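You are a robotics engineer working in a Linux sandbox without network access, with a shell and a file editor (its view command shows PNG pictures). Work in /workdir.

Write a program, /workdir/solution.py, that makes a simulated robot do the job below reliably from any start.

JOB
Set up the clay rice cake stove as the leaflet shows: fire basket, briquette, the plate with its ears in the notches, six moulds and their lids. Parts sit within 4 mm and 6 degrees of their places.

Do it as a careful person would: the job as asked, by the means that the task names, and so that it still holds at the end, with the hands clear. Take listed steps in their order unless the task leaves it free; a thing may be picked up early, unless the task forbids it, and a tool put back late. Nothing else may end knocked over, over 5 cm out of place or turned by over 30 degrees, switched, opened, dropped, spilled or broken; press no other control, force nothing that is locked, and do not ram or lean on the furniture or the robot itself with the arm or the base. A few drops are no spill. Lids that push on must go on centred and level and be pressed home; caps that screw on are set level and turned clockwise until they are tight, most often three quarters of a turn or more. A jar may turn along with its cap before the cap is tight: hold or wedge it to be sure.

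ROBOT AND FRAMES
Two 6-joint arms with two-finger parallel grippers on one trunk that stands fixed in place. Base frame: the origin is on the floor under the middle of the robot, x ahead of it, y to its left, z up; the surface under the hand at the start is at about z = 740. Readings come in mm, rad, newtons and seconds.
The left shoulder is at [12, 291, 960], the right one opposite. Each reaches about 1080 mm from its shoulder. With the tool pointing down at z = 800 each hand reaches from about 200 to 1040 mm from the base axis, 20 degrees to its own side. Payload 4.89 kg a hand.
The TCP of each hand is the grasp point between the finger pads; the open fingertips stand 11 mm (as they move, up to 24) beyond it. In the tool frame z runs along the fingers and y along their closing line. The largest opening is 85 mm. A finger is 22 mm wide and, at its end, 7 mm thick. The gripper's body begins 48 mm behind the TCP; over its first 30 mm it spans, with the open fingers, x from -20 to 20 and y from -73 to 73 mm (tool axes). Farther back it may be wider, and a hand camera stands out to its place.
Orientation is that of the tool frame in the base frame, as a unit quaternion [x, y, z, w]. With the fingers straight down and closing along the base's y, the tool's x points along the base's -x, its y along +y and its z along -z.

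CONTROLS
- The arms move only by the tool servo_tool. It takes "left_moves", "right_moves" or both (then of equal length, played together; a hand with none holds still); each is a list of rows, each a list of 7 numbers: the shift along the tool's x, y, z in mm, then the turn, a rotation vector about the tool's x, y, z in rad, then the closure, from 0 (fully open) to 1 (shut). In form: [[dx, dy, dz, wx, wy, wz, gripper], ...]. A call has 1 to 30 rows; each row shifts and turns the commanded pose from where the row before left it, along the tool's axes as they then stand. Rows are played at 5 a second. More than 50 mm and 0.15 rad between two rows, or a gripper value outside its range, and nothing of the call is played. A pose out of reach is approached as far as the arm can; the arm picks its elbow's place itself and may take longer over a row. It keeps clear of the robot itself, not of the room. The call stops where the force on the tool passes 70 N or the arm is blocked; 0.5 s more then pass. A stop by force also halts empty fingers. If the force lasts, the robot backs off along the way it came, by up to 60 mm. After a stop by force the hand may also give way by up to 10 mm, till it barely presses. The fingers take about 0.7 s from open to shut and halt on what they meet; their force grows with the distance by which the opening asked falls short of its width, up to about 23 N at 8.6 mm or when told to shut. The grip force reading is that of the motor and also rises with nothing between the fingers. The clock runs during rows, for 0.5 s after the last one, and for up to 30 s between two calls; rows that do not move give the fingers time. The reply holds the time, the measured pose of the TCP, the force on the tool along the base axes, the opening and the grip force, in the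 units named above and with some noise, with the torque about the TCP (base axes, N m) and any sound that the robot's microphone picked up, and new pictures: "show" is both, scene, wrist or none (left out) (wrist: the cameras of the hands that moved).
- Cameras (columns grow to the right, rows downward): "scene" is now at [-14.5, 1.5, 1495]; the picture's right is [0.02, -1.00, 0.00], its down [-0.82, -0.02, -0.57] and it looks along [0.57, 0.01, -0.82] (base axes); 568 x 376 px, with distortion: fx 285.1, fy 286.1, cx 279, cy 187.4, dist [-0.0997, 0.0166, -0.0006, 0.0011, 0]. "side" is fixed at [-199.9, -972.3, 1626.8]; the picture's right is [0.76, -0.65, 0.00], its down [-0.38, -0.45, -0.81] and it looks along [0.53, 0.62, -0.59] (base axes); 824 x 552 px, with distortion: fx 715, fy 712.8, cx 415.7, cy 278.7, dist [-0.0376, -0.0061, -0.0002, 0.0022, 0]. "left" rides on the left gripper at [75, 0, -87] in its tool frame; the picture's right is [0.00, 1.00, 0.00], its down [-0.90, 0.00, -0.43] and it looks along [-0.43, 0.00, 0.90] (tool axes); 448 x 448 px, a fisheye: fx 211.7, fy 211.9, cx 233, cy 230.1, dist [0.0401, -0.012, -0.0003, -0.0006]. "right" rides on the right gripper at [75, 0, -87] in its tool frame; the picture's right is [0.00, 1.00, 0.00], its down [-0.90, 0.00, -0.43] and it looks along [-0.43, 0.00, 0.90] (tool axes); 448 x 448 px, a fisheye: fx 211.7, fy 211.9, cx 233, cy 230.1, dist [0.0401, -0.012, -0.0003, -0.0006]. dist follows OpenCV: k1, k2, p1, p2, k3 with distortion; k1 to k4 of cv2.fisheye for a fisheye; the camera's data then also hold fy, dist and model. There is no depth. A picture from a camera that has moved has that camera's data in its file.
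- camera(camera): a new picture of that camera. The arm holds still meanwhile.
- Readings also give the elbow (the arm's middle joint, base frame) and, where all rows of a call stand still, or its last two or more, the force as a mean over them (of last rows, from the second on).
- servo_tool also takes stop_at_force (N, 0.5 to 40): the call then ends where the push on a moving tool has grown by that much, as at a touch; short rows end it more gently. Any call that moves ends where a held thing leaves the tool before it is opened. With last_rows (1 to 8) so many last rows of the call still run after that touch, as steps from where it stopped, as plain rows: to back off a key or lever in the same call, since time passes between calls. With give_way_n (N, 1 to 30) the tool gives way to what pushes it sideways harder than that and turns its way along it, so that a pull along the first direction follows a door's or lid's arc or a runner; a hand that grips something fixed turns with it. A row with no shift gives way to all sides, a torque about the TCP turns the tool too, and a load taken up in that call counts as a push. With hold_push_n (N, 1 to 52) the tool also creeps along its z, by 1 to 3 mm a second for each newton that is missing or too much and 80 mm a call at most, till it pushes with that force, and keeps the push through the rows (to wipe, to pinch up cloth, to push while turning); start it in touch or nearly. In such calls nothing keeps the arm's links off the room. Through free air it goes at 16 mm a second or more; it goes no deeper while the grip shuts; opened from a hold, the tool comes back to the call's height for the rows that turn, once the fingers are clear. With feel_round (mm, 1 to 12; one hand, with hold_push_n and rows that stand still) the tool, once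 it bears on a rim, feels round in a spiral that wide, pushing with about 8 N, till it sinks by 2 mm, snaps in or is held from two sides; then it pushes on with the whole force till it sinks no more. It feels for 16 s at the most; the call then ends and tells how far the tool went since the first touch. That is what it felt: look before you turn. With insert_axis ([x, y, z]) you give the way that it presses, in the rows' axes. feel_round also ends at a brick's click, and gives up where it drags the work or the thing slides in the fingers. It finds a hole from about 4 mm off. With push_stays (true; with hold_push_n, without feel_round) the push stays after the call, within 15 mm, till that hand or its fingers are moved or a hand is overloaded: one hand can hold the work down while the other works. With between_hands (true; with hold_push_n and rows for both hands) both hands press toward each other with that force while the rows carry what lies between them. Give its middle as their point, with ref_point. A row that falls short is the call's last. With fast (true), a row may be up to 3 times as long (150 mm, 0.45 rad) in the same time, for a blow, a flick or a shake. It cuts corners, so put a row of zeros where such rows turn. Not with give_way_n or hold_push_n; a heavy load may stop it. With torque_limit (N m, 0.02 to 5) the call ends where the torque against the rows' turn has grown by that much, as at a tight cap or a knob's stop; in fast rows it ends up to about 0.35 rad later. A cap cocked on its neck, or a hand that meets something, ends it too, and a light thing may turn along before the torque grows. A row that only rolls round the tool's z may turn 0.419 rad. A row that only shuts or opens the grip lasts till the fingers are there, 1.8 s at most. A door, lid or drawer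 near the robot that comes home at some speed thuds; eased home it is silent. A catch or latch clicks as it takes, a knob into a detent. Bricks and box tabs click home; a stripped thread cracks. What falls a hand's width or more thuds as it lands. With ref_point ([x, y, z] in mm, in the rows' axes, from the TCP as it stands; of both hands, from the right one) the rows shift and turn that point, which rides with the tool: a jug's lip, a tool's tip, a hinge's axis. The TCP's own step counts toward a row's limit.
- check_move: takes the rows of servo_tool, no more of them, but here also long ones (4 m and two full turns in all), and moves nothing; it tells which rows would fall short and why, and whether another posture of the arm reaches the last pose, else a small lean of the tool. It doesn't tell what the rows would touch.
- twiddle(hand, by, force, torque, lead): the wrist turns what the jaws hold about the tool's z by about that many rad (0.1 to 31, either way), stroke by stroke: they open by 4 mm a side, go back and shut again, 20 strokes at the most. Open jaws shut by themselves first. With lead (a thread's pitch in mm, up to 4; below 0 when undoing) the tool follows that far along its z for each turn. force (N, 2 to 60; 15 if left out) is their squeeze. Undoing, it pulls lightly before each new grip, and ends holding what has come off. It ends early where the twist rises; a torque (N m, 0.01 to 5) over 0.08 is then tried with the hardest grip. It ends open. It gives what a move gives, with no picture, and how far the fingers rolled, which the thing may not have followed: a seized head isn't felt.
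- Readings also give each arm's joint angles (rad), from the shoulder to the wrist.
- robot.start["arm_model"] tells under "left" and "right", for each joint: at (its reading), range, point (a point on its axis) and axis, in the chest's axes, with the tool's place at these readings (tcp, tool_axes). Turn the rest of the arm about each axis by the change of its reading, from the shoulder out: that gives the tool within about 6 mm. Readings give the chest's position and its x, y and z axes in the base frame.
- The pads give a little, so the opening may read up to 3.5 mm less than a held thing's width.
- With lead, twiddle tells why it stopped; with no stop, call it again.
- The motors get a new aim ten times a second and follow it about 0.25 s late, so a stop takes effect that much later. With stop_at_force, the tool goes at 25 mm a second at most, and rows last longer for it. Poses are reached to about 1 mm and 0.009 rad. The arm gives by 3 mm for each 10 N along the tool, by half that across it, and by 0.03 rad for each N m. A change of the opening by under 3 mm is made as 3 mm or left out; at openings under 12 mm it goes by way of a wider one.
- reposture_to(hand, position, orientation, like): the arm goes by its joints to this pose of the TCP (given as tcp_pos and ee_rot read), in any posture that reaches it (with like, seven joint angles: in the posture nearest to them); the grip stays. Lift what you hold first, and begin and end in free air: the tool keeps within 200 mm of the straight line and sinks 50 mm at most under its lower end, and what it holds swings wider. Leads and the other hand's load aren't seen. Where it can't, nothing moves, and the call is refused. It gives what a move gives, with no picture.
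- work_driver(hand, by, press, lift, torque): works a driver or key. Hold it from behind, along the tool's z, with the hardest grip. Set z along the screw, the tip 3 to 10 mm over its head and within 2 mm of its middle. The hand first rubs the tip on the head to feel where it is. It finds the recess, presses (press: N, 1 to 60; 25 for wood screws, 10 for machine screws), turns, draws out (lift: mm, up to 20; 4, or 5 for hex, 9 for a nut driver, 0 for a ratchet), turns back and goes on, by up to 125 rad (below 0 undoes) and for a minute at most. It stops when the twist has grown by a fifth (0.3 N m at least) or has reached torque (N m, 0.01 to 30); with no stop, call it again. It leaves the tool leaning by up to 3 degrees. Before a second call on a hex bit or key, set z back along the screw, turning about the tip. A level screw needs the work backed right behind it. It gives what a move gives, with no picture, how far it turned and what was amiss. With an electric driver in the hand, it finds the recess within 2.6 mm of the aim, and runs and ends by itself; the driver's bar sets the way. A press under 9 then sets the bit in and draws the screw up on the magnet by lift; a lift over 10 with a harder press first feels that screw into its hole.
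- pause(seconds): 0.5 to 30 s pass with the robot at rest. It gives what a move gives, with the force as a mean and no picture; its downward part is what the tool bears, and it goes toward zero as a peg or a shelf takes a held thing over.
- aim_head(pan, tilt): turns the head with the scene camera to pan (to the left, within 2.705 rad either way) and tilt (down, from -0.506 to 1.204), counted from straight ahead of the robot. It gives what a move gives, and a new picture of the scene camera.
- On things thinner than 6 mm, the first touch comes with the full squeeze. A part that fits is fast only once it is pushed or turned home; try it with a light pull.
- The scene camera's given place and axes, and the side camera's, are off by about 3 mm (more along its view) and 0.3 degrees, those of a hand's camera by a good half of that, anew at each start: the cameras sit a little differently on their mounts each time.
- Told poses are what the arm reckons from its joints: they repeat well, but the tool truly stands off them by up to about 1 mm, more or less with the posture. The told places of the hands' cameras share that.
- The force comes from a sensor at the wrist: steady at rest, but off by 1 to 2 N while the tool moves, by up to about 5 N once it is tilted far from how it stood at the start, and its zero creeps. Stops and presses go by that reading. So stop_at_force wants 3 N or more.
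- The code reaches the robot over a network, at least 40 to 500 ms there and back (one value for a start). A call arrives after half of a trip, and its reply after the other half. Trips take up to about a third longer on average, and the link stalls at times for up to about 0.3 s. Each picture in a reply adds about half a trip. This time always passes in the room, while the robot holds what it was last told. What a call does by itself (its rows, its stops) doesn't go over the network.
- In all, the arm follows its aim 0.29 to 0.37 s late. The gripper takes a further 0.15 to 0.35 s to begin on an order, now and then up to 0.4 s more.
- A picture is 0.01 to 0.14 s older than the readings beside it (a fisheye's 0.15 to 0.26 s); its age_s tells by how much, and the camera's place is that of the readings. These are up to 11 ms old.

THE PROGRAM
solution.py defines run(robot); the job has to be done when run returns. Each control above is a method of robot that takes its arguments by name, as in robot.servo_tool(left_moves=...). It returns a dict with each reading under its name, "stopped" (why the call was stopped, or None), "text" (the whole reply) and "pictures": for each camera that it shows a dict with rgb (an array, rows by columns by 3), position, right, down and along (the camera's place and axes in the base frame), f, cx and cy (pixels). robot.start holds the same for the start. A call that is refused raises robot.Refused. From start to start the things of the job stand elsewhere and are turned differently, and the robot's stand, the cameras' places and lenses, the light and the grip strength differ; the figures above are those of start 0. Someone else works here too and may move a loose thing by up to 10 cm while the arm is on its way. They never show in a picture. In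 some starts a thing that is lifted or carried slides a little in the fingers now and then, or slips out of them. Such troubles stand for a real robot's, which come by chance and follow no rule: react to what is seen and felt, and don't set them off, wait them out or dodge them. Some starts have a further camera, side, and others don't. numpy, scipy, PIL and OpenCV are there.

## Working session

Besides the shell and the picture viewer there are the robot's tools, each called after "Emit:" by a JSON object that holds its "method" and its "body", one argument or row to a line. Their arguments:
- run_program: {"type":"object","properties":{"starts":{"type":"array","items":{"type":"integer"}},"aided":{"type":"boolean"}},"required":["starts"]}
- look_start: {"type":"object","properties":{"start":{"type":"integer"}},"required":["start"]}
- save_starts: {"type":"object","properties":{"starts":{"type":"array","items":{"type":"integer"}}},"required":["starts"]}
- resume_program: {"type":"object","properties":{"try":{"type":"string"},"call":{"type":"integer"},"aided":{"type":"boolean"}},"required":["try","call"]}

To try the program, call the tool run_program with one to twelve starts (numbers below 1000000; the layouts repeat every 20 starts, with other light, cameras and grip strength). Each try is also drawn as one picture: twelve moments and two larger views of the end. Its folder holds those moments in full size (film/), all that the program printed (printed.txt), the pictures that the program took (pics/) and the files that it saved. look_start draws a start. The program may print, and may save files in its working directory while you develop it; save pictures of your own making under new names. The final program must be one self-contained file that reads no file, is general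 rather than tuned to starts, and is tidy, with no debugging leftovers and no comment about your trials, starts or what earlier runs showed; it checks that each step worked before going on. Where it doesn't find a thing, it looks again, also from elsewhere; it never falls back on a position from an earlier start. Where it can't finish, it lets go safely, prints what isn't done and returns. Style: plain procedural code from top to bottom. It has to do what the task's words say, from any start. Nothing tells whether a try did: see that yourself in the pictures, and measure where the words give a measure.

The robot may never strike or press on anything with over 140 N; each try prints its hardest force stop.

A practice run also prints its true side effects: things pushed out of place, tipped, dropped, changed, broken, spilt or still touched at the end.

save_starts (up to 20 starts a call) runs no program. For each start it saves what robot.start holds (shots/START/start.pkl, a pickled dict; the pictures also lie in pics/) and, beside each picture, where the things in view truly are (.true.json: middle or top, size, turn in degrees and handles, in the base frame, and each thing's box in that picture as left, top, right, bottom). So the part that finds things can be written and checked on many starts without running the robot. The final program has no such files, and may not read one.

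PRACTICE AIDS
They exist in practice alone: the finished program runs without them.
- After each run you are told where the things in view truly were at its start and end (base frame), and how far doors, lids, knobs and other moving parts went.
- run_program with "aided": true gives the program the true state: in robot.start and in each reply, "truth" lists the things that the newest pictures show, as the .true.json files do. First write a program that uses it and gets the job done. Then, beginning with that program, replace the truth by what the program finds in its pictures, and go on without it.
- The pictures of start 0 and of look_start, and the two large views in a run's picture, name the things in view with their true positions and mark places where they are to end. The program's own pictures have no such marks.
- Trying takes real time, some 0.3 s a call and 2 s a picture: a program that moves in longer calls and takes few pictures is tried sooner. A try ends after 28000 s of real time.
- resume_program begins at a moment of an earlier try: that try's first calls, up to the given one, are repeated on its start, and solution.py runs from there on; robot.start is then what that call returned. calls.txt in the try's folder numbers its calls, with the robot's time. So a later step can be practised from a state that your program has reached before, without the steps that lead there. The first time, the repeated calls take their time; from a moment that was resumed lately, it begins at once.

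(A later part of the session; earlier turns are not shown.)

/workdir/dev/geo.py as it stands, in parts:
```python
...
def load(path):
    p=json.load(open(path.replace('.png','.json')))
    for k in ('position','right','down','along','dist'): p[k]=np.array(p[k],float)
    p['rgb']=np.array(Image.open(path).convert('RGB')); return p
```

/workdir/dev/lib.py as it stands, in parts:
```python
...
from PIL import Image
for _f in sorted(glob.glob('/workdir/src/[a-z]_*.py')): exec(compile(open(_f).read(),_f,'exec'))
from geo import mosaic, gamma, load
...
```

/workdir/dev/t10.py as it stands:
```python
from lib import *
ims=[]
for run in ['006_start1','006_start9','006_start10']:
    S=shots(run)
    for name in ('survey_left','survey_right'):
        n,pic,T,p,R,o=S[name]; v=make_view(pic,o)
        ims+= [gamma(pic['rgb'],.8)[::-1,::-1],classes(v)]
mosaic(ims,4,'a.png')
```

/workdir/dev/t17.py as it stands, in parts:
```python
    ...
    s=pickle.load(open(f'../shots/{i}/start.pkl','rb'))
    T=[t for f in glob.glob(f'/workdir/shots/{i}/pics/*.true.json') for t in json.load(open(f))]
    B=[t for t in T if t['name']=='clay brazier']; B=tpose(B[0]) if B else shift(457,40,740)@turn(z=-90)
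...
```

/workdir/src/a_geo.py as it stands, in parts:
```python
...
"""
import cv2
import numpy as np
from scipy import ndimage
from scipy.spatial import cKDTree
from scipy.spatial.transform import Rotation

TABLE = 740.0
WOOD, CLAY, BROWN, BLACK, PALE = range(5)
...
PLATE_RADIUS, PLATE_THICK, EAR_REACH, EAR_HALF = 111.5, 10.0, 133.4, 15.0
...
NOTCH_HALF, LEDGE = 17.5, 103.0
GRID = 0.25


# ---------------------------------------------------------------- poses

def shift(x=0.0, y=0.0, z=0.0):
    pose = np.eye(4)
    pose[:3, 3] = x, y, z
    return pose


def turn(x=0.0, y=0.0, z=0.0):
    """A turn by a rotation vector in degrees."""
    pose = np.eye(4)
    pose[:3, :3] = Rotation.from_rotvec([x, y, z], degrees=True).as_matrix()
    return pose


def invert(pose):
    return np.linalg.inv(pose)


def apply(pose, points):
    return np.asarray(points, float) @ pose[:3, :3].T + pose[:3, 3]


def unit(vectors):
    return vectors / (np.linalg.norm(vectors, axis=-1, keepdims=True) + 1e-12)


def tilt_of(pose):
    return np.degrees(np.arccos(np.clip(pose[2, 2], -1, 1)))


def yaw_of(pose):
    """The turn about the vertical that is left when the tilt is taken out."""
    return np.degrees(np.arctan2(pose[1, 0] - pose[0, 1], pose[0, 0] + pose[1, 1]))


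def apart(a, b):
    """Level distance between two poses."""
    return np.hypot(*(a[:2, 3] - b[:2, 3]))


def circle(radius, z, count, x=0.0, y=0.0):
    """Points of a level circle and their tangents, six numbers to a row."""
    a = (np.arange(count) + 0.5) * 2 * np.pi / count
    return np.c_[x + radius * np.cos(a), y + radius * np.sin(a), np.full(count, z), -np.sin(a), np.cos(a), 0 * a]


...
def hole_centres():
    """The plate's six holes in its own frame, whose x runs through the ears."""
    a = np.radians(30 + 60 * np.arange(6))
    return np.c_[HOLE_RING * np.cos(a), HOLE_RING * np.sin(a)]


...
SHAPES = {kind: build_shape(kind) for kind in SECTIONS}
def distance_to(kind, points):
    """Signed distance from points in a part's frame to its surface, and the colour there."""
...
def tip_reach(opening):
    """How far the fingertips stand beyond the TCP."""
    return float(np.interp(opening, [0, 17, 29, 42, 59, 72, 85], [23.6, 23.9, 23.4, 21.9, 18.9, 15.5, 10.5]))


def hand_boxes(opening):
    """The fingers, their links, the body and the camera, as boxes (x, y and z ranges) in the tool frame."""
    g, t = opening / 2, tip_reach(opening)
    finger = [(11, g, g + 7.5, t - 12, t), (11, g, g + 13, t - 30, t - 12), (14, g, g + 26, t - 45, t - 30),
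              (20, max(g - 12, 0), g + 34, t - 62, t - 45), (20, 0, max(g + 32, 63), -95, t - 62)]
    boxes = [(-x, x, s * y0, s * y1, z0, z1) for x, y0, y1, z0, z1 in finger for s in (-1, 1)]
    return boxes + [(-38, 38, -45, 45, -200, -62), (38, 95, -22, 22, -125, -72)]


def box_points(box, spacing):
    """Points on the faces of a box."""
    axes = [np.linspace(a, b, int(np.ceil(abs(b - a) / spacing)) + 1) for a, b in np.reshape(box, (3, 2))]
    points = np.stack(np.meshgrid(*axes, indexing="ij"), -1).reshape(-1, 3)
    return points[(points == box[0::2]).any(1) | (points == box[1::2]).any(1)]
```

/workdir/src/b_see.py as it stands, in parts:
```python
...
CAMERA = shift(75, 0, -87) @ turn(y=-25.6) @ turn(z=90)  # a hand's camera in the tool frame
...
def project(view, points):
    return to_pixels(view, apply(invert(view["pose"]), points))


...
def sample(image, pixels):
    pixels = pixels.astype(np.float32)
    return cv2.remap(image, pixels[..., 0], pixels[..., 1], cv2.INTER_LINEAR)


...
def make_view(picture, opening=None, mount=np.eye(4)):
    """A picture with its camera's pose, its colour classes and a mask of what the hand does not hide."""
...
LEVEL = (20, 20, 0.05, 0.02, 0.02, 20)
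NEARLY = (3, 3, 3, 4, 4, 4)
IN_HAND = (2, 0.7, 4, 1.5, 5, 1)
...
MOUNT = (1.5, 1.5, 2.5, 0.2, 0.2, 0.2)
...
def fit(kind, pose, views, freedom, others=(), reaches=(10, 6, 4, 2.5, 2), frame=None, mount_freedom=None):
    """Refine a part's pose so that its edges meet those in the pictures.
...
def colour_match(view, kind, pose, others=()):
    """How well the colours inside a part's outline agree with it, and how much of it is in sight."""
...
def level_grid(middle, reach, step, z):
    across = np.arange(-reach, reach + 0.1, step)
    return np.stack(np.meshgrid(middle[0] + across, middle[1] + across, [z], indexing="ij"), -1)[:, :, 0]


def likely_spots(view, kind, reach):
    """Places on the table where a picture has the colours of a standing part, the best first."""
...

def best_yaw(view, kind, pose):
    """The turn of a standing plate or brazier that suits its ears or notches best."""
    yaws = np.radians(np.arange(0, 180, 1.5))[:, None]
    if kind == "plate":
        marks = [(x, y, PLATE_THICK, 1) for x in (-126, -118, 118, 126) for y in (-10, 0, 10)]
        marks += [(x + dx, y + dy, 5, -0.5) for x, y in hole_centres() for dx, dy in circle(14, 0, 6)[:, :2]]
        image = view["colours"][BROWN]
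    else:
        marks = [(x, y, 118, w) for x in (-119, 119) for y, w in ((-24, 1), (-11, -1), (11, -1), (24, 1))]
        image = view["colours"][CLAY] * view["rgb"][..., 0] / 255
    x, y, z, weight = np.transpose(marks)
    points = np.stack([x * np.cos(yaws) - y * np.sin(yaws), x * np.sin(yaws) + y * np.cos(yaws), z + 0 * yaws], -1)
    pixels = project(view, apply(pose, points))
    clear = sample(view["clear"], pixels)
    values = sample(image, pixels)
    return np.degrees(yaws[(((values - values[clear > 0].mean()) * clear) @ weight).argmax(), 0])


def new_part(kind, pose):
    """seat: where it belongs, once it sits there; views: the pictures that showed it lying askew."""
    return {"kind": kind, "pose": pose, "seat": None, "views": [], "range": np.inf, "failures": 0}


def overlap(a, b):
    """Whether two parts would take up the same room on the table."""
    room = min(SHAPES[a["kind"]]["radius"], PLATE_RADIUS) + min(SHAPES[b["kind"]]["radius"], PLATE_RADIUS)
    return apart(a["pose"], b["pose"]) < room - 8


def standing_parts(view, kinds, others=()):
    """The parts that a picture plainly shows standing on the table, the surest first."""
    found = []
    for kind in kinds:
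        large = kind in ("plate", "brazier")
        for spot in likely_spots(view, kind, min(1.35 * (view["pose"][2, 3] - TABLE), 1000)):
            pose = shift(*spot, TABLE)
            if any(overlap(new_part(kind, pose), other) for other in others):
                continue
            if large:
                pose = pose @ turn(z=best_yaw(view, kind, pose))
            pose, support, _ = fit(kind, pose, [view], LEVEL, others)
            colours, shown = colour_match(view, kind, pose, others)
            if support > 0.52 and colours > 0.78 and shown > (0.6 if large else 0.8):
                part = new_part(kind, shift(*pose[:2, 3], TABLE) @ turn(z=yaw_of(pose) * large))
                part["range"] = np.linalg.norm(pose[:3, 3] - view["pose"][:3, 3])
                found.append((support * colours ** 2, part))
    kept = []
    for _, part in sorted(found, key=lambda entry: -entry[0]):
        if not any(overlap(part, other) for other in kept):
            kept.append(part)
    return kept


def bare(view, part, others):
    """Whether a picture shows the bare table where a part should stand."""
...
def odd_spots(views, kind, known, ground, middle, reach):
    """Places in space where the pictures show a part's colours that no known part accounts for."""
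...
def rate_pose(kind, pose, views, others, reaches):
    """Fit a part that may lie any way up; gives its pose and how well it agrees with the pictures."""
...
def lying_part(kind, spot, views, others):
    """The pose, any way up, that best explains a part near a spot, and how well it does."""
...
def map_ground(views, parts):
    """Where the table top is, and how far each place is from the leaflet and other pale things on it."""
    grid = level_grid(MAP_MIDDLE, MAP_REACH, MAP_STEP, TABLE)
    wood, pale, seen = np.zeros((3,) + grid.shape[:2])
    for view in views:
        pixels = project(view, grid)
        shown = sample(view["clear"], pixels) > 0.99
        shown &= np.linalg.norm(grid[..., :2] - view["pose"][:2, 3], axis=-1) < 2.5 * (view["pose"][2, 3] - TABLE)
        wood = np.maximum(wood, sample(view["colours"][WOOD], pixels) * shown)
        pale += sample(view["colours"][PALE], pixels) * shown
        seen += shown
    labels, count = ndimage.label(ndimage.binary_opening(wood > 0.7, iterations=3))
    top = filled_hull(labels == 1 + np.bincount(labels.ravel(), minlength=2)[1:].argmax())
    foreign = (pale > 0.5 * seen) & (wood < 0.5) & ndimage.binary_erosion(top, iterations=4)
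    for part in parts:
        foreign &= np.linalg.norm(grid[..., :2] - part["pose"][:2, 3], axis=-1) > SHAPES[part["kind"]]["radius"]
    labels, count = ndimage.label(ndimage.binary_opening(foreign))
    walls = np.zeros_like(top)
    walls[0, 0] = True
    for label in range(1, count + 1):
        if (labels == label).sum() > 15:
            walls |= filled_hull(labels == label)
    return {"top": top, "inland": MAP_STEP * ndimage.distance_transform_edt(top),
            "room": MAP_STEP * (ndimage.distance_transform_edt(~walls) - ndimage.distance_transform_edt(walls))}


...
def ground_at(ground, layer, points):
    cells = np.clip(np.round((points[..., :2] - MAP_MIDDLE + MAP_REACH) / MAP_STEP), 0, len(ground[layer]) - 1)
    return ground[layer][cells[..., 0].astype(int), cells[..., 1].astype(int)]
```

View /workdir/dev/a.png

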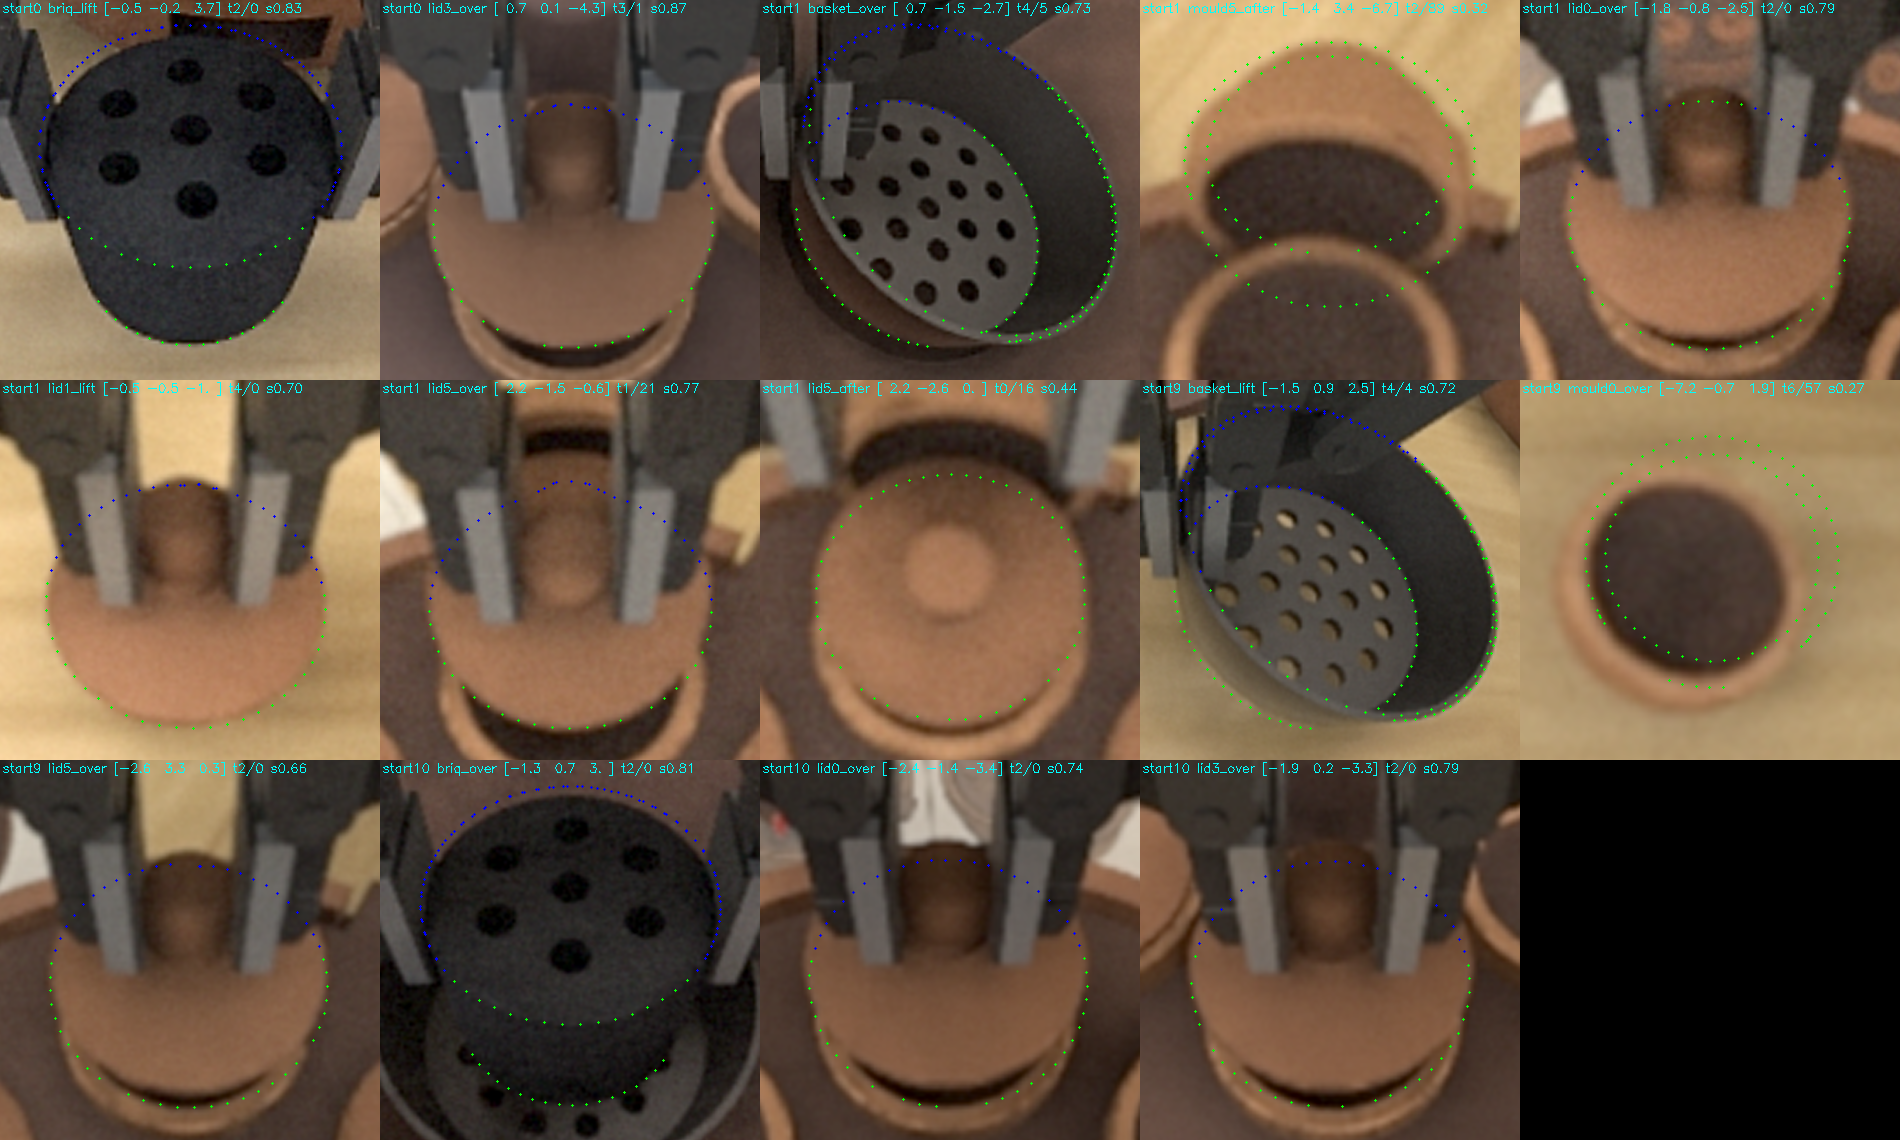

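```bash
cd /workdir && python3 - <<'EOF'
s=open('src/a_geo.py').read()
a=s.index('def hand_boxes'); b=s.index('def box_points')
s=s[:a]+'''def hand_boxes(opening):
    """The fingers, their links, the body and the camera, as boxes (x, y and z ranges) in the tool frame."""
    g, t = opening / 2, tip_reach(opening)
    half = [(11, g, g + 7.5, t - 12, t), (11, g, g + 13, t - 30, t - 12), (14, g, g + 26, t - 45, t - 30),
            (20, max(g - 12, 0), g + 34, -48, t - 45), (20, 0, 25, -95, -48), (20, 25, max(g + 32, 63), -95, -48),
            (38, 0, 20, -140, -70), (38, 20, 45, -140, -70)]
    boxes = [(-x, x, s * y0, s * y1, z0, z1) for x, y0, y1, z0, z1 in half for s in (-1, 1)]
    return boxes + [(38, 95, -22, 22, -125, -72)]


'''+s[b:]
open('src/a_geo.py','w').write(s)
EOF
cd dev; python3 -c "
import json;d=json.load(open('/workdir/shots/0/pics/000_scene.true.json'));print(d.keys())"; sed -i "s/for t in json.load(open(f))\]/for t in json.load(open(f))['things']]/" t17.py; python3 t17.py; python3 t15.py | grep "lift\|over" ; python3 t17.py >/dev/null; cp a.png b.png; python3 t10.py
```

```text
dict_keys(['time_s', 'things'])
0 [[([1.0, -2.0], 17)], [([-3.0, -1.0], 0)], [([-3.0, -4.0], -17)]]
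1 [[([1.0, -2.0], 48)], [], [([1.0, -2.0], -59)]]
2 [[([0.0, 1.0], -52)], [([-3.0, -1.0], 0)], [([1.0, 2.0], 0)]]
3 [[([1.0, -3.0], 62)], [([-1.0, -1.0], 0)], []]
4 [[([-1.0, 4.0], 6)], [([-1.0, -2.0], 0)], []]
5 [[([-0.0, 0.0], -46)], [([1.0, -3.0], 0)], [([-2.0, 3.0], 0)]]
6 [[([-1.0, 1.0], 17)], [([-1.0, -3.0], 0)], [([-1.0, -3.0], -76)]]
7 [[([-1.0, 2.0], -36)], [([-1.0, -2.0], 0)], [([0.0, -3.0], -16)]]
8 [[([-2.0, -2.0], -61)], [([4.0, -4.0], 0)], []]
9 [[([3.0, 1.0], 55)], [([-3.0, 0.0], 0)], [([-3.0, -1.0], -16)]]
10 [[([1.0, -0.0], 0)], [([-2.0, -1.0], 0)], [([-6.0, -15.0], -43)]]
11 [[([-2.0, 3.0], 0)], [([0.0, 1.0], 0)], [([-4.0, -1.0], -17)]]
12 [[([8.0, 5.0], 18)], [([-3.0, 1.0], 0)], [([-3.0, 2.0], -17)]]
13 [[([2.0, -1.0], -58)], [([-1.0, -5.0], 1)], [([-1.0, -3.0], -19)]]
14 [[([14.0, 8.0], 16)], [([-1.0, 0.0], 0)], [([-4.0, 1.0], 0)]]
15 [[([-6.0, 1.0], 68)], [([-2.0, -2.0], 0)], [([-2.0, -3.0], 11)]]
16 [[([0.0, 2.0], 0)], [([-4.0, -3.0], 0)], []]
17 [[([3.0, 0.0], 18)], [([-3.0, -2.0], 0)], [([3.0, -2.0], 0)]]
18 [[([-1.0, -3.0], 17)], [([-3.0, -2.0], 0)], [([0.0, -4.0], 0)]]
19 [[([3.0, 0.0], -60)], [([-2.0, -1.0], 0)], [([-1.0, -1.0], 0)]]
('basket', 'hover') 4 mean [-0.12 -0.3   0.    0.    0.  ] sd [0.33 0.47 0.   0.   0.  ] max [0.48 0.89 0.   0.   0.  ] min s,c,sh [0.61 0.89 0.83]
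('basket', 'lift') 4 mean [-1.49  0.64  1.76  0.52  0.  ] sd [0.53 0.32 0.56 0.32 0.  ] max [2.21 1.03 2.7  0.98 0.  ] min s,c,sh [0.72 0.81 0.65]
('basket', 'over') 4 mean [-0.22 -0.73 -1.05 -0.09  0.  ] sd [0.51 0.54 0.89 0.53 0.  ] max [0.64 1.32 2.48 0.71 0.  ] min s,c,sh [0.71 0.84 0.65]
('briquette', 'hover') 3 mean [-0.76 -0.01  0.    0.    0.  ] sd [0.1  0.42 0.   0.   0.  ] max [0.89 0.61 0.   0.   0.  ] min s,c,sh [0.91 0.96 1.  ]
('briquette', 'lift') 4 mean [ 0.14 -0.01 -1.16  1.18  0.  ] sd [0.51 0.51 0.36 0.17 0.  ] max [0.91 0.83 1.47 1.4  0.  ] min s,c,sh [0.86 0.98 0.9 ]
('briquette', 'over') 4 mean [-0.17  0.31 -0.9   0.98  0.  ] sd [0.34 0.24 0.37 0.15 0.  ] max [0.75 0.6  1.37 1.16 0.  ] min s,c,sh [0.86 1.   0.9 ]
('plate', 'hover') 4 mean [-0.   -0.28  0.02  0.    0.05] sd [0.38 0.47 0.   0.   0.29] max [0.61 0.69 0.02 0.   0.52] min s,c,sh [0.91 0.89 0.9 ]
('plate', 'lift') 4 mean [ 0.31  0.05 -0.03  0.51  0.11] sd [0.71 0.39 0.14 0.15 0.28] max [1.08 0.59 0.21 0.67 0.6 ] min s,c,sh [0.88 0.88 0.82]
('plate', 'over') 4 mean [-0.11 -0.06  1.05  0.4  -0.13] sd [0.46 0.35 0.55 0.1  0.1 ] max [0.67 0.55 1.94 0.46 0.25] min s,c,sh [0.85 0.96 0.83]
('mould', 'hover') 23 mean [ 0.08 -0.19  0.    0.    0.  ] sd [0.46 0.55 0.   0.   0.  ] max [0.92 1.46 0.   0.   0.  ] min s,c,sh [0.68 0.82 1.  ]
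('mould', 'lift') 24 mean [-0.19 -0.24  0.45  0.39  0.  ] sd [0.5  0.59 0.41 0.2  0.  ] max [1.27 1.96 1.13 0.84 0.  ] min s,c,sh [0.78 0.9  0.9 ]
('mould', 'over') 24 mean [-0.39 -0.2   0.83 -1.82  0.  ] sd [ 1.63  0.39  0.43 10.53  0.  ] max [ 7.5   1.1   1.58 52.29  0.  ] min s,c,sh [0.27 0.67 0.9 ]
('lid', 'hover') 24 mean [ 0.21 -0.16 -0.    0.    0.  ] sd [0.48 0.42 0.   0.   0.  ] max [1.78 1.43 0.   0.   0.  ] min s,c,sh [0.6  0.98 1.  ]
('lid', 'lift') 24 mean [-0.35 -0.16 -1.23  1.77  0.  ] sd [0.58 0.41 0.79 0.97 0.  ] max [1.44 0.81 2.82 4.49 0.  ] min s,c,sh [0.59 0.97 0.58]
('lid', 'over') 22 mean [-0.22  0.   -1.38  0.51  0.  ] sd [1.07 0.93 1.63 4.26 0.  ] max [ 2.24  3.27  5.23 18.67  0.  ] min s,c,sh [0.62 0.97 0.56]
```

View /workdir/dev/b.png

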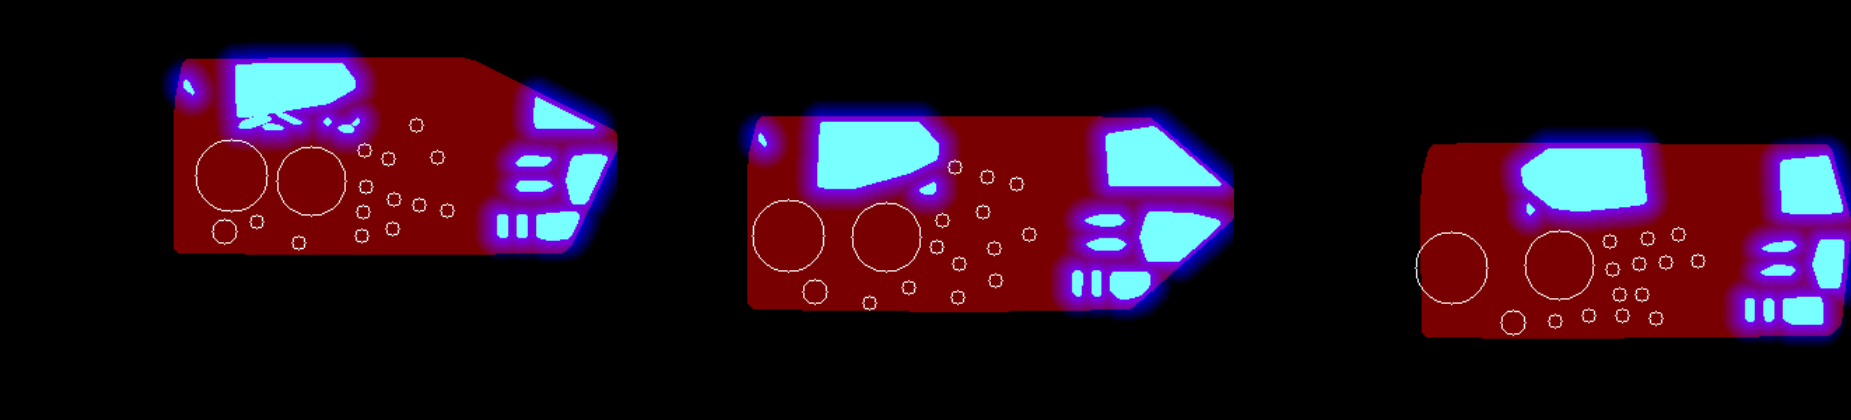

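```bash
cd /workdir && python3 - <<'EOF'
s=open('src/b_see.py').read()
s=s.replace('(pale > 0.5 * seen) & (wood < 0.5)','(pale > 0.3 * seen) & (wood < 0.5)')
s=s.replace('''    labels, count = ndimage.label(ndimage.binary_opening(foreign))
''','''    foreign = ndimage.binary_opening(foreign)
    labels, count = ndimage.label(ndimage.binary_dilation(foreign, iterations=3))
    labels *= foreign
''')
a=s.index('def best_yaw'); b=s.index('def new_part')
s=s[:a]+'''def best_yaw(views, kind, pose):
    """The turn of a standing plate or brazier that suits its ears or notches best."""
    if kind == "plate":
        colour = BROWN
        marks = [(x, y, PLATE_THICK, 1) for x in (-126, -118, 118, 126) for y in (-10, 0, 10)]
        marks += [(x + dx, y + dy, 5, -0.5) for x, y in hole_centres() for dx, dy in circle(14, 0, 6)[:, :2]]
    else:
        colour = CLAY
        marks = [(x, side * y, 118, weight) for x in (-122, -119, 119, 122) for side in (-1, 1)
                 for y, weight in ((4, -1), (13, -1), (22, 1), (28, 1))]
    marks, yaws = np.array(marks, float), np.arange(-90, 90, 1.0)
    points = np.stack([apply(pose @ turn(z=yaw), marks[:, :3]) for yaw in yaws])
    score = 0
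    for view in views:
        pixels = project(view, points)
        score += ((sample(view["colours"][colour], pixels) - 0.7) * sample(view["clear"], pixels)) @ marks[:, 3]
    return yaws[score.argmax()]


'''+s[b:]
s=s.replace('best_yaw(view, kind, pose))','best_yaw([view], kind, pose))')
open('src/b_see.py','w').write(s)
EOF
cat > src/c_move.py <<'EOF'

# ---------------------------------------------------------------- moving the arms

DOWN = turn(y=180)  # the tool pointing down
FULL_OPENING = 85.2
WALL_HEIGHT = 280.0


def split(tool):
    """A tool pose as its position, its turn about the vertical and its lean."""
    upright = tool @ DOWN
    yaw = yaw_of(upright)
    return np.r_[tool[:3, 3], yaw, Rotation.from_matrix((turn(z=-yaw) @ upright)[:3, :3]).as_rotvec(degrees=True)]


def join(values):
    return shift(*values[:3]) @ turn(z=values[3]) @ turn(*values[4:]) @ DOWN


def tool_pose(job, hand):
    pose = shift(*job["reading"][hand + "_tcp_pos"])
    pose[:3, :3] = Rotation.from_quat(job["reading"][hand + "_ee_rot"]).as_matrix()
    return pose


def opening_of(job, hand):
    return job["reading"][hand + "_opening"]


def rows_through(job, hand, poses):
    rows = []
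    for before, after in zip([job["aim"][hand]] + poses, poses):
        change = invert(before) @ after
        rows.append([*change[:3, 3].tolist(), *Rotation.from_matrix(change[:3, :3]).as_rotvec().tolist(),
                     1 - job["opening"][hand] / FULL_OPENING])
    return rows


def move(job, hand, goals, step=45.0, **options):
    """Move in straight lines through poses; tells whether the tool got to the last one."""
    poses = []
    for before, after in zip([job["aim"][hand]] + goals, goals):
        a, b = split(before), split(after)
        count = max(np.linalg.norm(b[:3] - a[:3]) / step, (abs(b[3] - a[3]) + np.linalg.norm(b[4:] - a[4:])) / 8)
        poses += [join(values) for values in np.linspace(a, b, int(count) + 2)[1:]]
    if not options:
        poses += [poses[-1]] * 2
    for first in range(0, len(poses), 30):
        batch = poses[first:first + 30]
        job["reading"] = job["robot"].servo_tool(**{hand + "_moves": rows_through(job, hand, batch)}, **options)
        job["aim"][hand] = batch[-1]
        miss = split(tool_pose(job, hand)) - split(batch[-1])
        if job["reading"]["stopped"] or np.linalg.norm(miss[:3]) > 4 or np.linalg.norm(miss[3:]) > 3:
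            job["aim"][hand] = tool_pose(job, hand)
            return False
    return True


def set_fingers(job, hand, opening):
    job["opening"][hand] = opening
    job["reading"] = job["robot"].servo_tool(**{hand + "_moves": rows_through(job, hand, [job["aim"][hand]] * 2)})


def look(job, hand):
    job["reading"] = job["robot"].camera(camera=hand)
    return make_view(job["reading"]["pictures"][hand], opening_of(job, hand), job["mount"].get(hand, np.eye(4)))


def in_reach(job, hand, poses):
    """Ask the robot whether the arm can go through these poses."""
    start, first = split(job["aim"][hand]), split(poses[0])
    start[2] = first[2] = max(start[2], first[2] + 20) if np.linalg.norm(start[:2] - first[:2]) < 100 else first[2]
    rows = rows_through(job, hand, [join(values) for values in np.linspace(start, first, 4)[1:]] + poses)
    return "every row is in reach" in job["robot"].check_move(**{hand + "_moves": rows})["text"]


# ---------------------------------------------------------------- room round the hand

def wrist_of(job, hand, tool):
    """Points along the wrist's links, and how hard the pose is for the arm: 0 when easy, inf when out of reach."""
    shoulder = job["shoulder"][hand]
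    knuckle = apply(tool, [0, 0, -242])
    x, y = knuckle[:2] - shoulder[:2]
    inward = -np.sign(shoulder[1])
    heading = np.arctan2(y, x) - inward * np.arcsin(min(134 / np.hypot(x, y), 1))
    forward = np.array([np.cos(heading), np.sin(heading), 0])
    sideways = np.cross([0, 0, 1], forward)
    bend = knuckle - 100 * unit(np.cross(tool[:3, 2], sideways))
    links = [apply(tool, [0, 0, -160]), knuckle, bend, bend - 127 * inward * sideways]
    out = (bend - shoulder) @ forward
    spare = min(815 - np.hypot(out, bend[2] - shoulder[2]), out - 125)
    yaw, lean = split(tool)[3], tilt_of(tool @ DOWN)
    if spare < 0 or lean > 58 or max(abs(yaw), abs(yaw - np.degrees(heading))) > 160:
        return np.zeros((0, 3)), np.inf
    points = np.vstack([np.linspace(a, b, 4) for a, b in zip(links, links[1:])])
    return points, 0.5 * max(35 - spare, 0) + 3 * (yaw / 90) ** 2 + 0.3 * lean


@functools.cache
def hand_points(opening):
    return np.vstack([box_points(box, 4 if box[5] > -10 else 12) for box in hand_boxes(opening)])


def gaps(job, points, parts):
    """The least distance from points to the leaflet and its like, to the table, and to each part."""
    height = points[..., 2] - TABLE
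    found = [np.maximum(ground_at(job["ground"], "room", points), height - WALL_HEIGHT), height]
    for part in parts:
        shape = SHAPES[part["kind"]]
        local = apply(invert(part["pose"]), points)
        gap = np.linalg.norm(local - [0, 0, shape["height"] / 2], axis=-1) - shape["size"]
        near = gap < 80
        gap[near] = distance_to(part["kind"], local[near])[0]
        found.append(gap)
    return np.min(found, -1)


def crowding(job, hand, tool, openings, parts):
    """How little room the hand has as it comes to a pose along its fingers: inf where it would touch."""
    points = np.vstack([apply(tool, hand_points(opening)) for opening in openings]
                       + [apply(tool @ shift(z=-25), hand_points(max(openings)))])
    links, strain = wrist_of(job, hand, tool)
    if np.isinf(strain):
        return np.inf
    room = np.minimum(gaps(job, points, parts), gaps(job, links, parts) - 50)
    if room[1:].min() < 0.5:
        return np.inf
    return np.sum(3 * np.maximum(8 - room, 0) + 0.2 * np.maximum(25 - room, 0))


def lift_needed(job, hand, tool, points):
    """How far a pose has to be raised for the hand and what it carries to pass freely."""
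    links = wrist_of(job, hand, tool)[0]
    points = apply(tool, points)
    for lift in range(0, 400, 8):
        room = gaps(job, points + [0, 0, lift], job["parts"])
        room[1] -= job["headroom"]
        if room.min() > 14 and (not len(links) or gaps(job, links + [0, 0, lift], job["parts"]).min() > 60):
            break
    return lift


def travel(job, hand, goal, load=None):
    """Go to a pose clear of everything, with a load no higher than need be; tells whether the tool got there."""
    start, end = split(job["aim"][hand]), split(goal)
    points = hand_points(round(max(opening_of(job, hand), job["opening"][hand])))[::3]
    if load:
        points = np.vstack([points, apply(load["pose"], SHAPES[load["kind"]]["curves"][:, :3])])
    length = np.linalg.norm(end[:2] - start[:2])
    count = int(max(length / 25, np.abs(end[3:] - start[3:]).max() / 8)) + 2
    along = np.linspace(0, 1, count)
    routes = []
    for detour in (0, 70, 140):
        stations = start + along[:, None] * (end - start)
        stations[:, 0] -= detour * np.sin(np.pi * along)
        if load:
            stations[:, 2] = min(start[2], end[2])
        height = stations[:, 2] + [lift_needed(job, hand, join(values), points) for values in stations]
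        height[[0, -1]] = np.maximum(height[[0, -1]], (start[2], end[2]))
        height = np.maximum(height, np.r_[height[1:], 0] * (height < np.r_[height[1:], 0] - 40))
        height = (height - 1.5 * length * np.abs(along - along[:, None])).max(1)
        stations[:, 2] = np.minimum(np.maximum.accumulate(height), np.maximum.accumulate(height[::-1])[::-1])
        blocked = any(np.isinf(wrist_of(job, hand, join(values))[1]) for values in stations[1:-1])
        routes.append((stations[:, 2].max() + 0.3 * detour + 1000 * blocked, stations))
        if not blocked and (length < 150 or stations[:, 2].max() < max(start[2], end[2]) + 60):
            break
    stations = min(routes, key=lambda route: route[0])[1]
    if not load:
        stations = np.vstack([stations[:-1:2], stations[-1]])
    return move(job, hand, [join(values) for values in stations] + [goal], 35.0 if load else 49.0)


def park(job, hand):
    """Move an empty hand out of the way, to its own side."""
    side = np.sign(job["shoulder"][hand][1])
    middle = job["parts"][0]["pose"][1, 3] if job["parts"] else 0.0
    goal = shift(480, side * max(side * middle + 450, 380), TABLE + 330) @ DOWN
    if np.linalg.norm((job["aim"][hand] - goal)[:3, 3]) > 20:
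        job["opening"][hand] = FULL_OPENING
        travel(job, hand, goal)


def use(job, hand):
    job["hand"] = hand
    park(job, "left" if hand == "right" else "right")


def look_down(job, hand, spot, height, yaw=0.0):
    """A picture from above a spot, or from as near to that as the hand can get."""
    tool = shift(*spot[:2], TABLE + height) @ turn(z=yaw) @ shift(x=CAMERA[0, 3]) @ DOWN
    offset = tool[:2, 3] - job["shoulder"][hand][:2]
    tool[:2, 3] += offset * (np.clip(np.linalg.norm(offset), 320, 830) / np.linalg.norm(offset) - 1)
    tool[0, 3] = max(tool[0, 3], 280)
    job["opening"][hand] = FULL_OPENING
    travel(job, hand, shift(z=lift_needed(job, hand, tool, hand_points(FULL_OPENING))) @ tool)
    return look(job, hand)
EOF
cat > src/d_find.py <<'EOF'

# ---------------------------------------------------------------- keeping track of the parts

COUNT = {"basket": 1, "briquette": 1, "plate": 1, "mould": 6, "lid": 6}


def loose(job, kind=None):
    return [part for part in job["parts"] if not part["seat"] and kind in (None, part["kind"])]


def seated(job, seat):
    return next((part for part in job["parts"] if part["seat"] == seat), None)


def all_but(job, part):
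    return [other for other in job["parts"] if other is not part]


def missing(job):
    return [kind for kind, count in COUNT.items() if sum(part["kind"] == kind for part in job["parts"]) < count]


def forget(job, part):
    """Drop a part from the list, and note its last place as one to search."""
    job["parts"] = all_but(job, part)
    job["suspects"].append(part["pose"][:3, 3])


def update_parts(job, view):
    """Bring the parts that stand on the table up to date from a picture; gives those that it shows."""
    fixed = [part for part in job["parts"] if part["seat"] or part["views"]]
    kinds = [kind for kind, count in COUNT.items() if sum(part["kind"] == kind for part in fixed) < count]
    shown = []
    for new in standing_parts(view, kinds, fixed):
        place = new["pose"][:3, 3]
        if not ground_at(job["ground"], "top", place) or ground_at(job["ground"], "room", place) < 0:
            continue
        rivals = [part for part in loose(job) if not part["views"] and overlap(part, new)]
        same = [part for part in rivals if part["kind"] == new["kind"]]
        if same:
            if new["range"] < 1.3 * same[0]["range"] or apart(new["pose"], same[0]["pose"]) > 8:
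                same[0].update(pose=new["pose"], range=new["range"])
            shown.append(same[0])
        elif all(new["range"] < part["range"] for part in rivals):
            for part in rivals:
                job["parts"] = all_but(job, part)
            job["parts"].append(new)
            shown.append(new)
    for part in loose(job):
        if not part["views"] and not any(part is other for other in shown) and bare(view, part, fixed):
            forget(job, part)
    return shown


def hand_for(job, spot):
    """The hand in use if it can look at a spot, else the one nearer to it."""
    far = {hand: np.linalg.norm(spot[:2] - job["shoulder"][hand][:2]) for hand in job["shoulder"]}
    return job["hand"] if far[job["hand"]] < 780 else min(far, key=far.get)


def inspect(job, spot):
    """Look at a spot from three sides, and list the missing parts that lie near it, whichever way up.

    Gives the places farther off that are worth a look of their own.
    """
    hand = hand_for(job, spot)
    use(job, hand)
    height = 200 if np.linalg.norm(spot[:2] - job["parts"][0]["pose"][:2, 3]) < 130 else 150
    views = [look_down(job, hand, spot + offset, height) for offset in circle(65, 0, 3)[:, :3]]
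    for part in loose(job):
        if np.linalg.norm(part["pose"][:2, 3] - spot[:2]) < 160:
            pose, quality = rate_pose(part["kind"], part["pose"], views, all_but(job, part), (4, 2, 2))
            if quality < 0.3 or np.linalg.norm((pose - part["pose"])[:3, 3]) > 8:
                job["parts"] = all_but(job, part)
    farther = []
    for kind in missing(job) * 2:
        if kind not in missing(job):
            continue
        places = odd_spots(views, kind, job["parts"], job["ground"], spot, 300)
        near = [place for place in places if np.linalg.norm(place[:2] - spot[:2]) < 170]
        farther += [place for place in places if np.linalg.norm(place[:2] - spot[:2]) >= 170]
        if kind == "briquette" and seated(job, ("basket", 0)) and height == 200:
            near.append(apply(seated(job, ("basket", 0))["pose"], [0, 0, 30]))
        pose, quality = max((lying_part(kind, place, views, job["parts"]) for place in near),
                            key=lambda entry: entry[1], default=(None, 0))
        if quality > 0.3:
            part = new_part(kind, pose)
            if tilt_of(pose) < 8 and pose[2, 3] < TABLE + 4:
                part["pose"] = shift(*pose[:2, 3], TABLE) @ turn(z=yaw_of(pose) * (kind == "plate"))
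            else:
                part["views"] = views
            job["parts"].append(part)
    return farther


def search(job, kind):
    """Look where parts went missing and, while none of a kind is at hand, over the whole table."""
    for _ in range(3):
        if job["suspects"] and missing(job):
            job["suspects"] += inspect(job, job["suspects"].pop())[::-1]
    job["suspects"] = []
    if loose(job, kind):
        return
    spots = level_grid(job["parts"][0]["pose"][:2, 3], 750, 250, TABLE).reshape(-1, 3)
    spots = spots[ground_at(job["ground"], "inland", spots) > 20]
    spots = spots[ground_at(job["ground"], "room", spots) > -60]
    views = []
    for spot in sorted(spots, key=lambda spot: (spot[1] * job["shoulder"][job["hand"]][1] < 0, abs(spot[1]))):
        use(job, "left" if spot[1] > 0 else "right")
        views.append(look_down(job, job["hand"], spot, 300))
        update_parts(job, views[-1])
        if loose(job, kind):
            return
    for spot in odd_spots(views, kind, job["parts"], job["ground"], job["parts"][0]["pose"][:2, 3], 800):
        if not loose(job, kind):
            inspect(job, spot)


# ---------------------------------------------------------------- the brazier

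def spot_brazier(job, views):
    """The brazier's rough place, from these pictures or else from new ones of the head's camera."""
    for pan in (0.0, 0.5, -0.5, 0.0):
        found = [part for view in views for part in standing_parts(view, ["brazier"])]
        if found:
            return min(found, key=lambda part: part["range"])["pose"]
        for hand in job["aim"]:
            park(job, hand)
        job["reading"] = job["robot"].aim_head(pan=pan, tilt=0.95)
        views = [make_view(job["reading"]["pictures"]["scene"])] + [look(job, hand) for hand in job["aim"]]
    raise Stuck("the brazier is nowhere to be seen")


def measure_brazier(job, hand):
    """Look into the brazier with the hand turned three ways: that gives its pose and the camera's own error."""
    brazier = job["parts"][0]
    use(job, hand)
    job["mount"].pop(hand, None)
    side = np.sign(job["shoulder"][hand][1])
    for _ in range(3):
        middle = brazier["pose"][:3, 3]
        views = [look_down(job, hand, middle + [ahead, 0, 0], height, yaw)
                 for ahead, height, yaw in ((0, 215, 85 * side), (0, 215, -85 * side), (0, 215, 0), (-50, 160, 0))]
        pose, _, _ = fit("brazier", brazier["pose"], views, LEVEL, reaches=(20, 10, 5))
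        pose = pose @ turn(z=best_yaw(views, "brazier", pose))
        pose, support, mount = fit("brazier", pose, views, LEVEL, reaches=(8, 5, 3, 2, 2, 2), mount_freedom=MOUNT)
        if support > 0.6:
            brazier["pose"], job["mount"][hand] = pose, mount
            return [dict(view, pose=view["pose"] @ mount) for view in views]
        brazier["pose"] = spot_brazier(job, views)
    raise Stuck("the brazier can't be measured")


def survey(job):
    """Find the brazier, the leaflet and the loose parts."""
    start = job["robot"].start["pictures"]
    views = [make_view(start[hand], FULL_OPENING) for hand in job["aim"]]
    brazier = new_part("brazier", spot_brazier(job, views + [make_view(start["scene"])]))
    brazier["seat"] = ("brazier", 0)
    job["parts"].append(brazier)
    for hand, aside in (("left", 270), ("right", -330)):
        job["hand"] = hand
        use(job, hand)
        views.append(look_down(job, hand, brazier["pose"][:3, 3] + [-55, aside, 0], 300))
        job["ground"] = map_ground(views, job["parts"])
    for hand in ("right", "left"):
        views += measure_brazier(job, hand)
    job["ground"] = map_ground(views, job["parts"])
    for view in views:
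        update_parts(job, view)
    job["ground"] = map_ground(views, job["parts"])
    job["suspects"] = []


def follow_stove(job, view, load):
    """Check in a picture that the stove stands where it stood, and take up any small difference."""
    anchor = seated(job, ("plate", 0)) or job["parts"][0]
    pose, support, _ = fit(anchor["kind"], anchor["pose"], [view], LEVEL, all_but(job, anchor) + load, (6, 4, 2.5, 2))
    if support < 0.45:
        return False
    change = pose @ invert(anchor["pose"])
    if anchor["kind"] == "brazier":
        change = shift(*(pose - anchor["pose"])[:2, 3])
    for part in job["parts"]:
        if part["seat"]:
            part["pose"] = change @ part["pose"]
    return True


def refind_stove(job, hand):
    """Find the stove again, with all that sits in it, after it was moved."""
    brazier, plate = job["parts"][0], seated(job, ("plate", 0))
    before = brazier["pose"]
    views = [look_down(job, hand, before[:3, 3] + offset, 260) for offset in circle(50, 0, 3)[:, :3]]
    starts = [shift(*spot, TABLE) for view in views for spot in likely_spots(view, "brazier", 250)[:1]] + [before]
    pose, support, _ = max((fit("brazier", start, views, LEVEL, reaches=(14, 8, 4, 2)) for start in starts),
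                           key=lambda entry: entry[1])
    if support < 0.4:
        raise Stuck("the stove is no longer to be seen")
    pose = shift(*pose[:3, 3]) @ turn(z=yaw_of(before))
    if plate:
        above = pose @ invert(before) @ plate["pose"]
        pose = pose @ turn(z=best_yaw(views, "plate", above))
    else:
        pose = fit("brazier", pose @ turn(z=best_yaw(views, "brazier", pose)), views, LEVEL)[0]
    for part in job["parts"]:
        if part["seat"]:
            part["pose"] = pose @ invert(before) @ part["pose"]
EOF
cat > src/e_work.py <<'EOF'

# ---------------------------------------------------------------- choosing a grip

# Where the fingers meet a part (radius, height, lean of the wall), its width there, the openings for
# taking it and letting it go, how deep the tips go, and between which tilts of the part the grip serves.
Grip = collections.namedtuple("Grip", "radius height wall width wide narrow depths tilts")
GRIPS = {
    "basket": [Grip(45.7, 26, 11, 3, 26, 14, (8, 5), (0, 180))],
    "briquette": [Grip(0, 29, 0, 57, 80, 66, (6, 2), (0, 180))],
    "plate": [Grip(0, 35, 0, 30.5, 60, 50, (15, 10), (0, 180))],
    "mould": [Grip(0, 23.5, 0, 57.5, 76, 66, (7, 4, 1), (0, 180))],
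    "lid": [Grip(0, 27, 0, 16.5, 40, 30, (8, 5, 2), (0, 70)), Grip(0, 7, 0, 56, 76, 68, (8, 5, 2), (25, 180))],
}
HOVER = 45.0
UPRIGHT = 25.0  # a part that leans more is first stood on the table


def seat_pose(job, seat):
    """Where a part belongs, given where the parts under it sit."""
    kind, number = seat
    if kind == "mould":
        plate = seated(job, ("plate", 0))["pose"]
        return plate @ shift(*hole_centres()[number], PLATE_THICK - 17)
    if kind == "lid":
        return seated(job, ("mould", number))["pose"] @ shift(z=24)
    return job["parts"][0]["pose"] @ shift(z={"basket": 44, "briquette": 48, "plate": LEDGE}[kind])


def realign(old, new):
    """The new pose of a round part, with no turn about its own axis from the old one."""
    return new @ turn(z=-yaw_of(invert(old) @ new))


def free_spot(job, hand, kind, near):
    """A roomy place on the table, in easy reach, where a part can be stood for a moment."""
    spots = level_grid(near, 400, 20, TABLE).reshape(-1, 3)
    room = np.minimum(ground_at(job["ground"], "room", spots), ground_at(job["ground"], "inland", spots) + 70)
    for part in job["parts"]:
        tall = 50 * (part["kind"] == "brazier")
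        gap = np.linalg.norm(spots[:, :2] - part["pose"][:2, 3], axis=1) - SHAPES[part["kind"]]["radius"] - tall
        room = np.minimum(room, gap)
    room -= SHAPES[kind]["radius"]
    far = np.linalg.norm(spots[:, :2] - job["shoulder"][hand][:2], axis=1)
    cost = 4 * np.maximum(110 - room, 0) + 0.5 * np.linalg.norm(spots[:, :2] - near[:2], axis=1)
    cost += 2 * np.maximum(np.abs(far - 560) - 130, 0)
    cost += 1e4 * (ground_at(job["ground"], "inland", spots) < SHAPES[kind]["radius"] + 20)
    return spots[cost.argmin()]


def ranked(options, further_cost):
    """Options (cost, value) by their whole cost; the further cost is worked out only where it can matter."""
    rated, best = [], np.inf
    for cost, value in sorted(options, key=lambda option: option[0]):
        if cost < best + 15:
            rated.append((cost + further_cost(value), value))
            best = min(best, rated[-1][0])
    return sorted((option for option in rated if option[0] < np.inf), key=lambda option: option[0])


def placings(job, hand, load, seat, spot):
    """The poses in which a held part can be put in its seat or, with no seat, on a spot of the table."""
    kind, grip = load["kind"], load["grip"]
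    if seat:
        poses = [(0, seat_pose(job, seat) @ turn(z=yaw)) for yaw in range(0, 360, 180 if kind == "plate" else 15)]
    else:
        poses = []
        for tilt in range(-load["most tilt"], load["most tilt"] + 1, 10):
            lowest = apply(turn(y=tilt), SHAPES[kind]["curves"][:, :3])[:, 2].min()
            poses += [(2.5 * abs(tilt), shift(*spot) @ turn(z=yaw) @ shift(z=-lowest) @ turn(y=tilt))
                      for yaw in range(0, 360, 30)]
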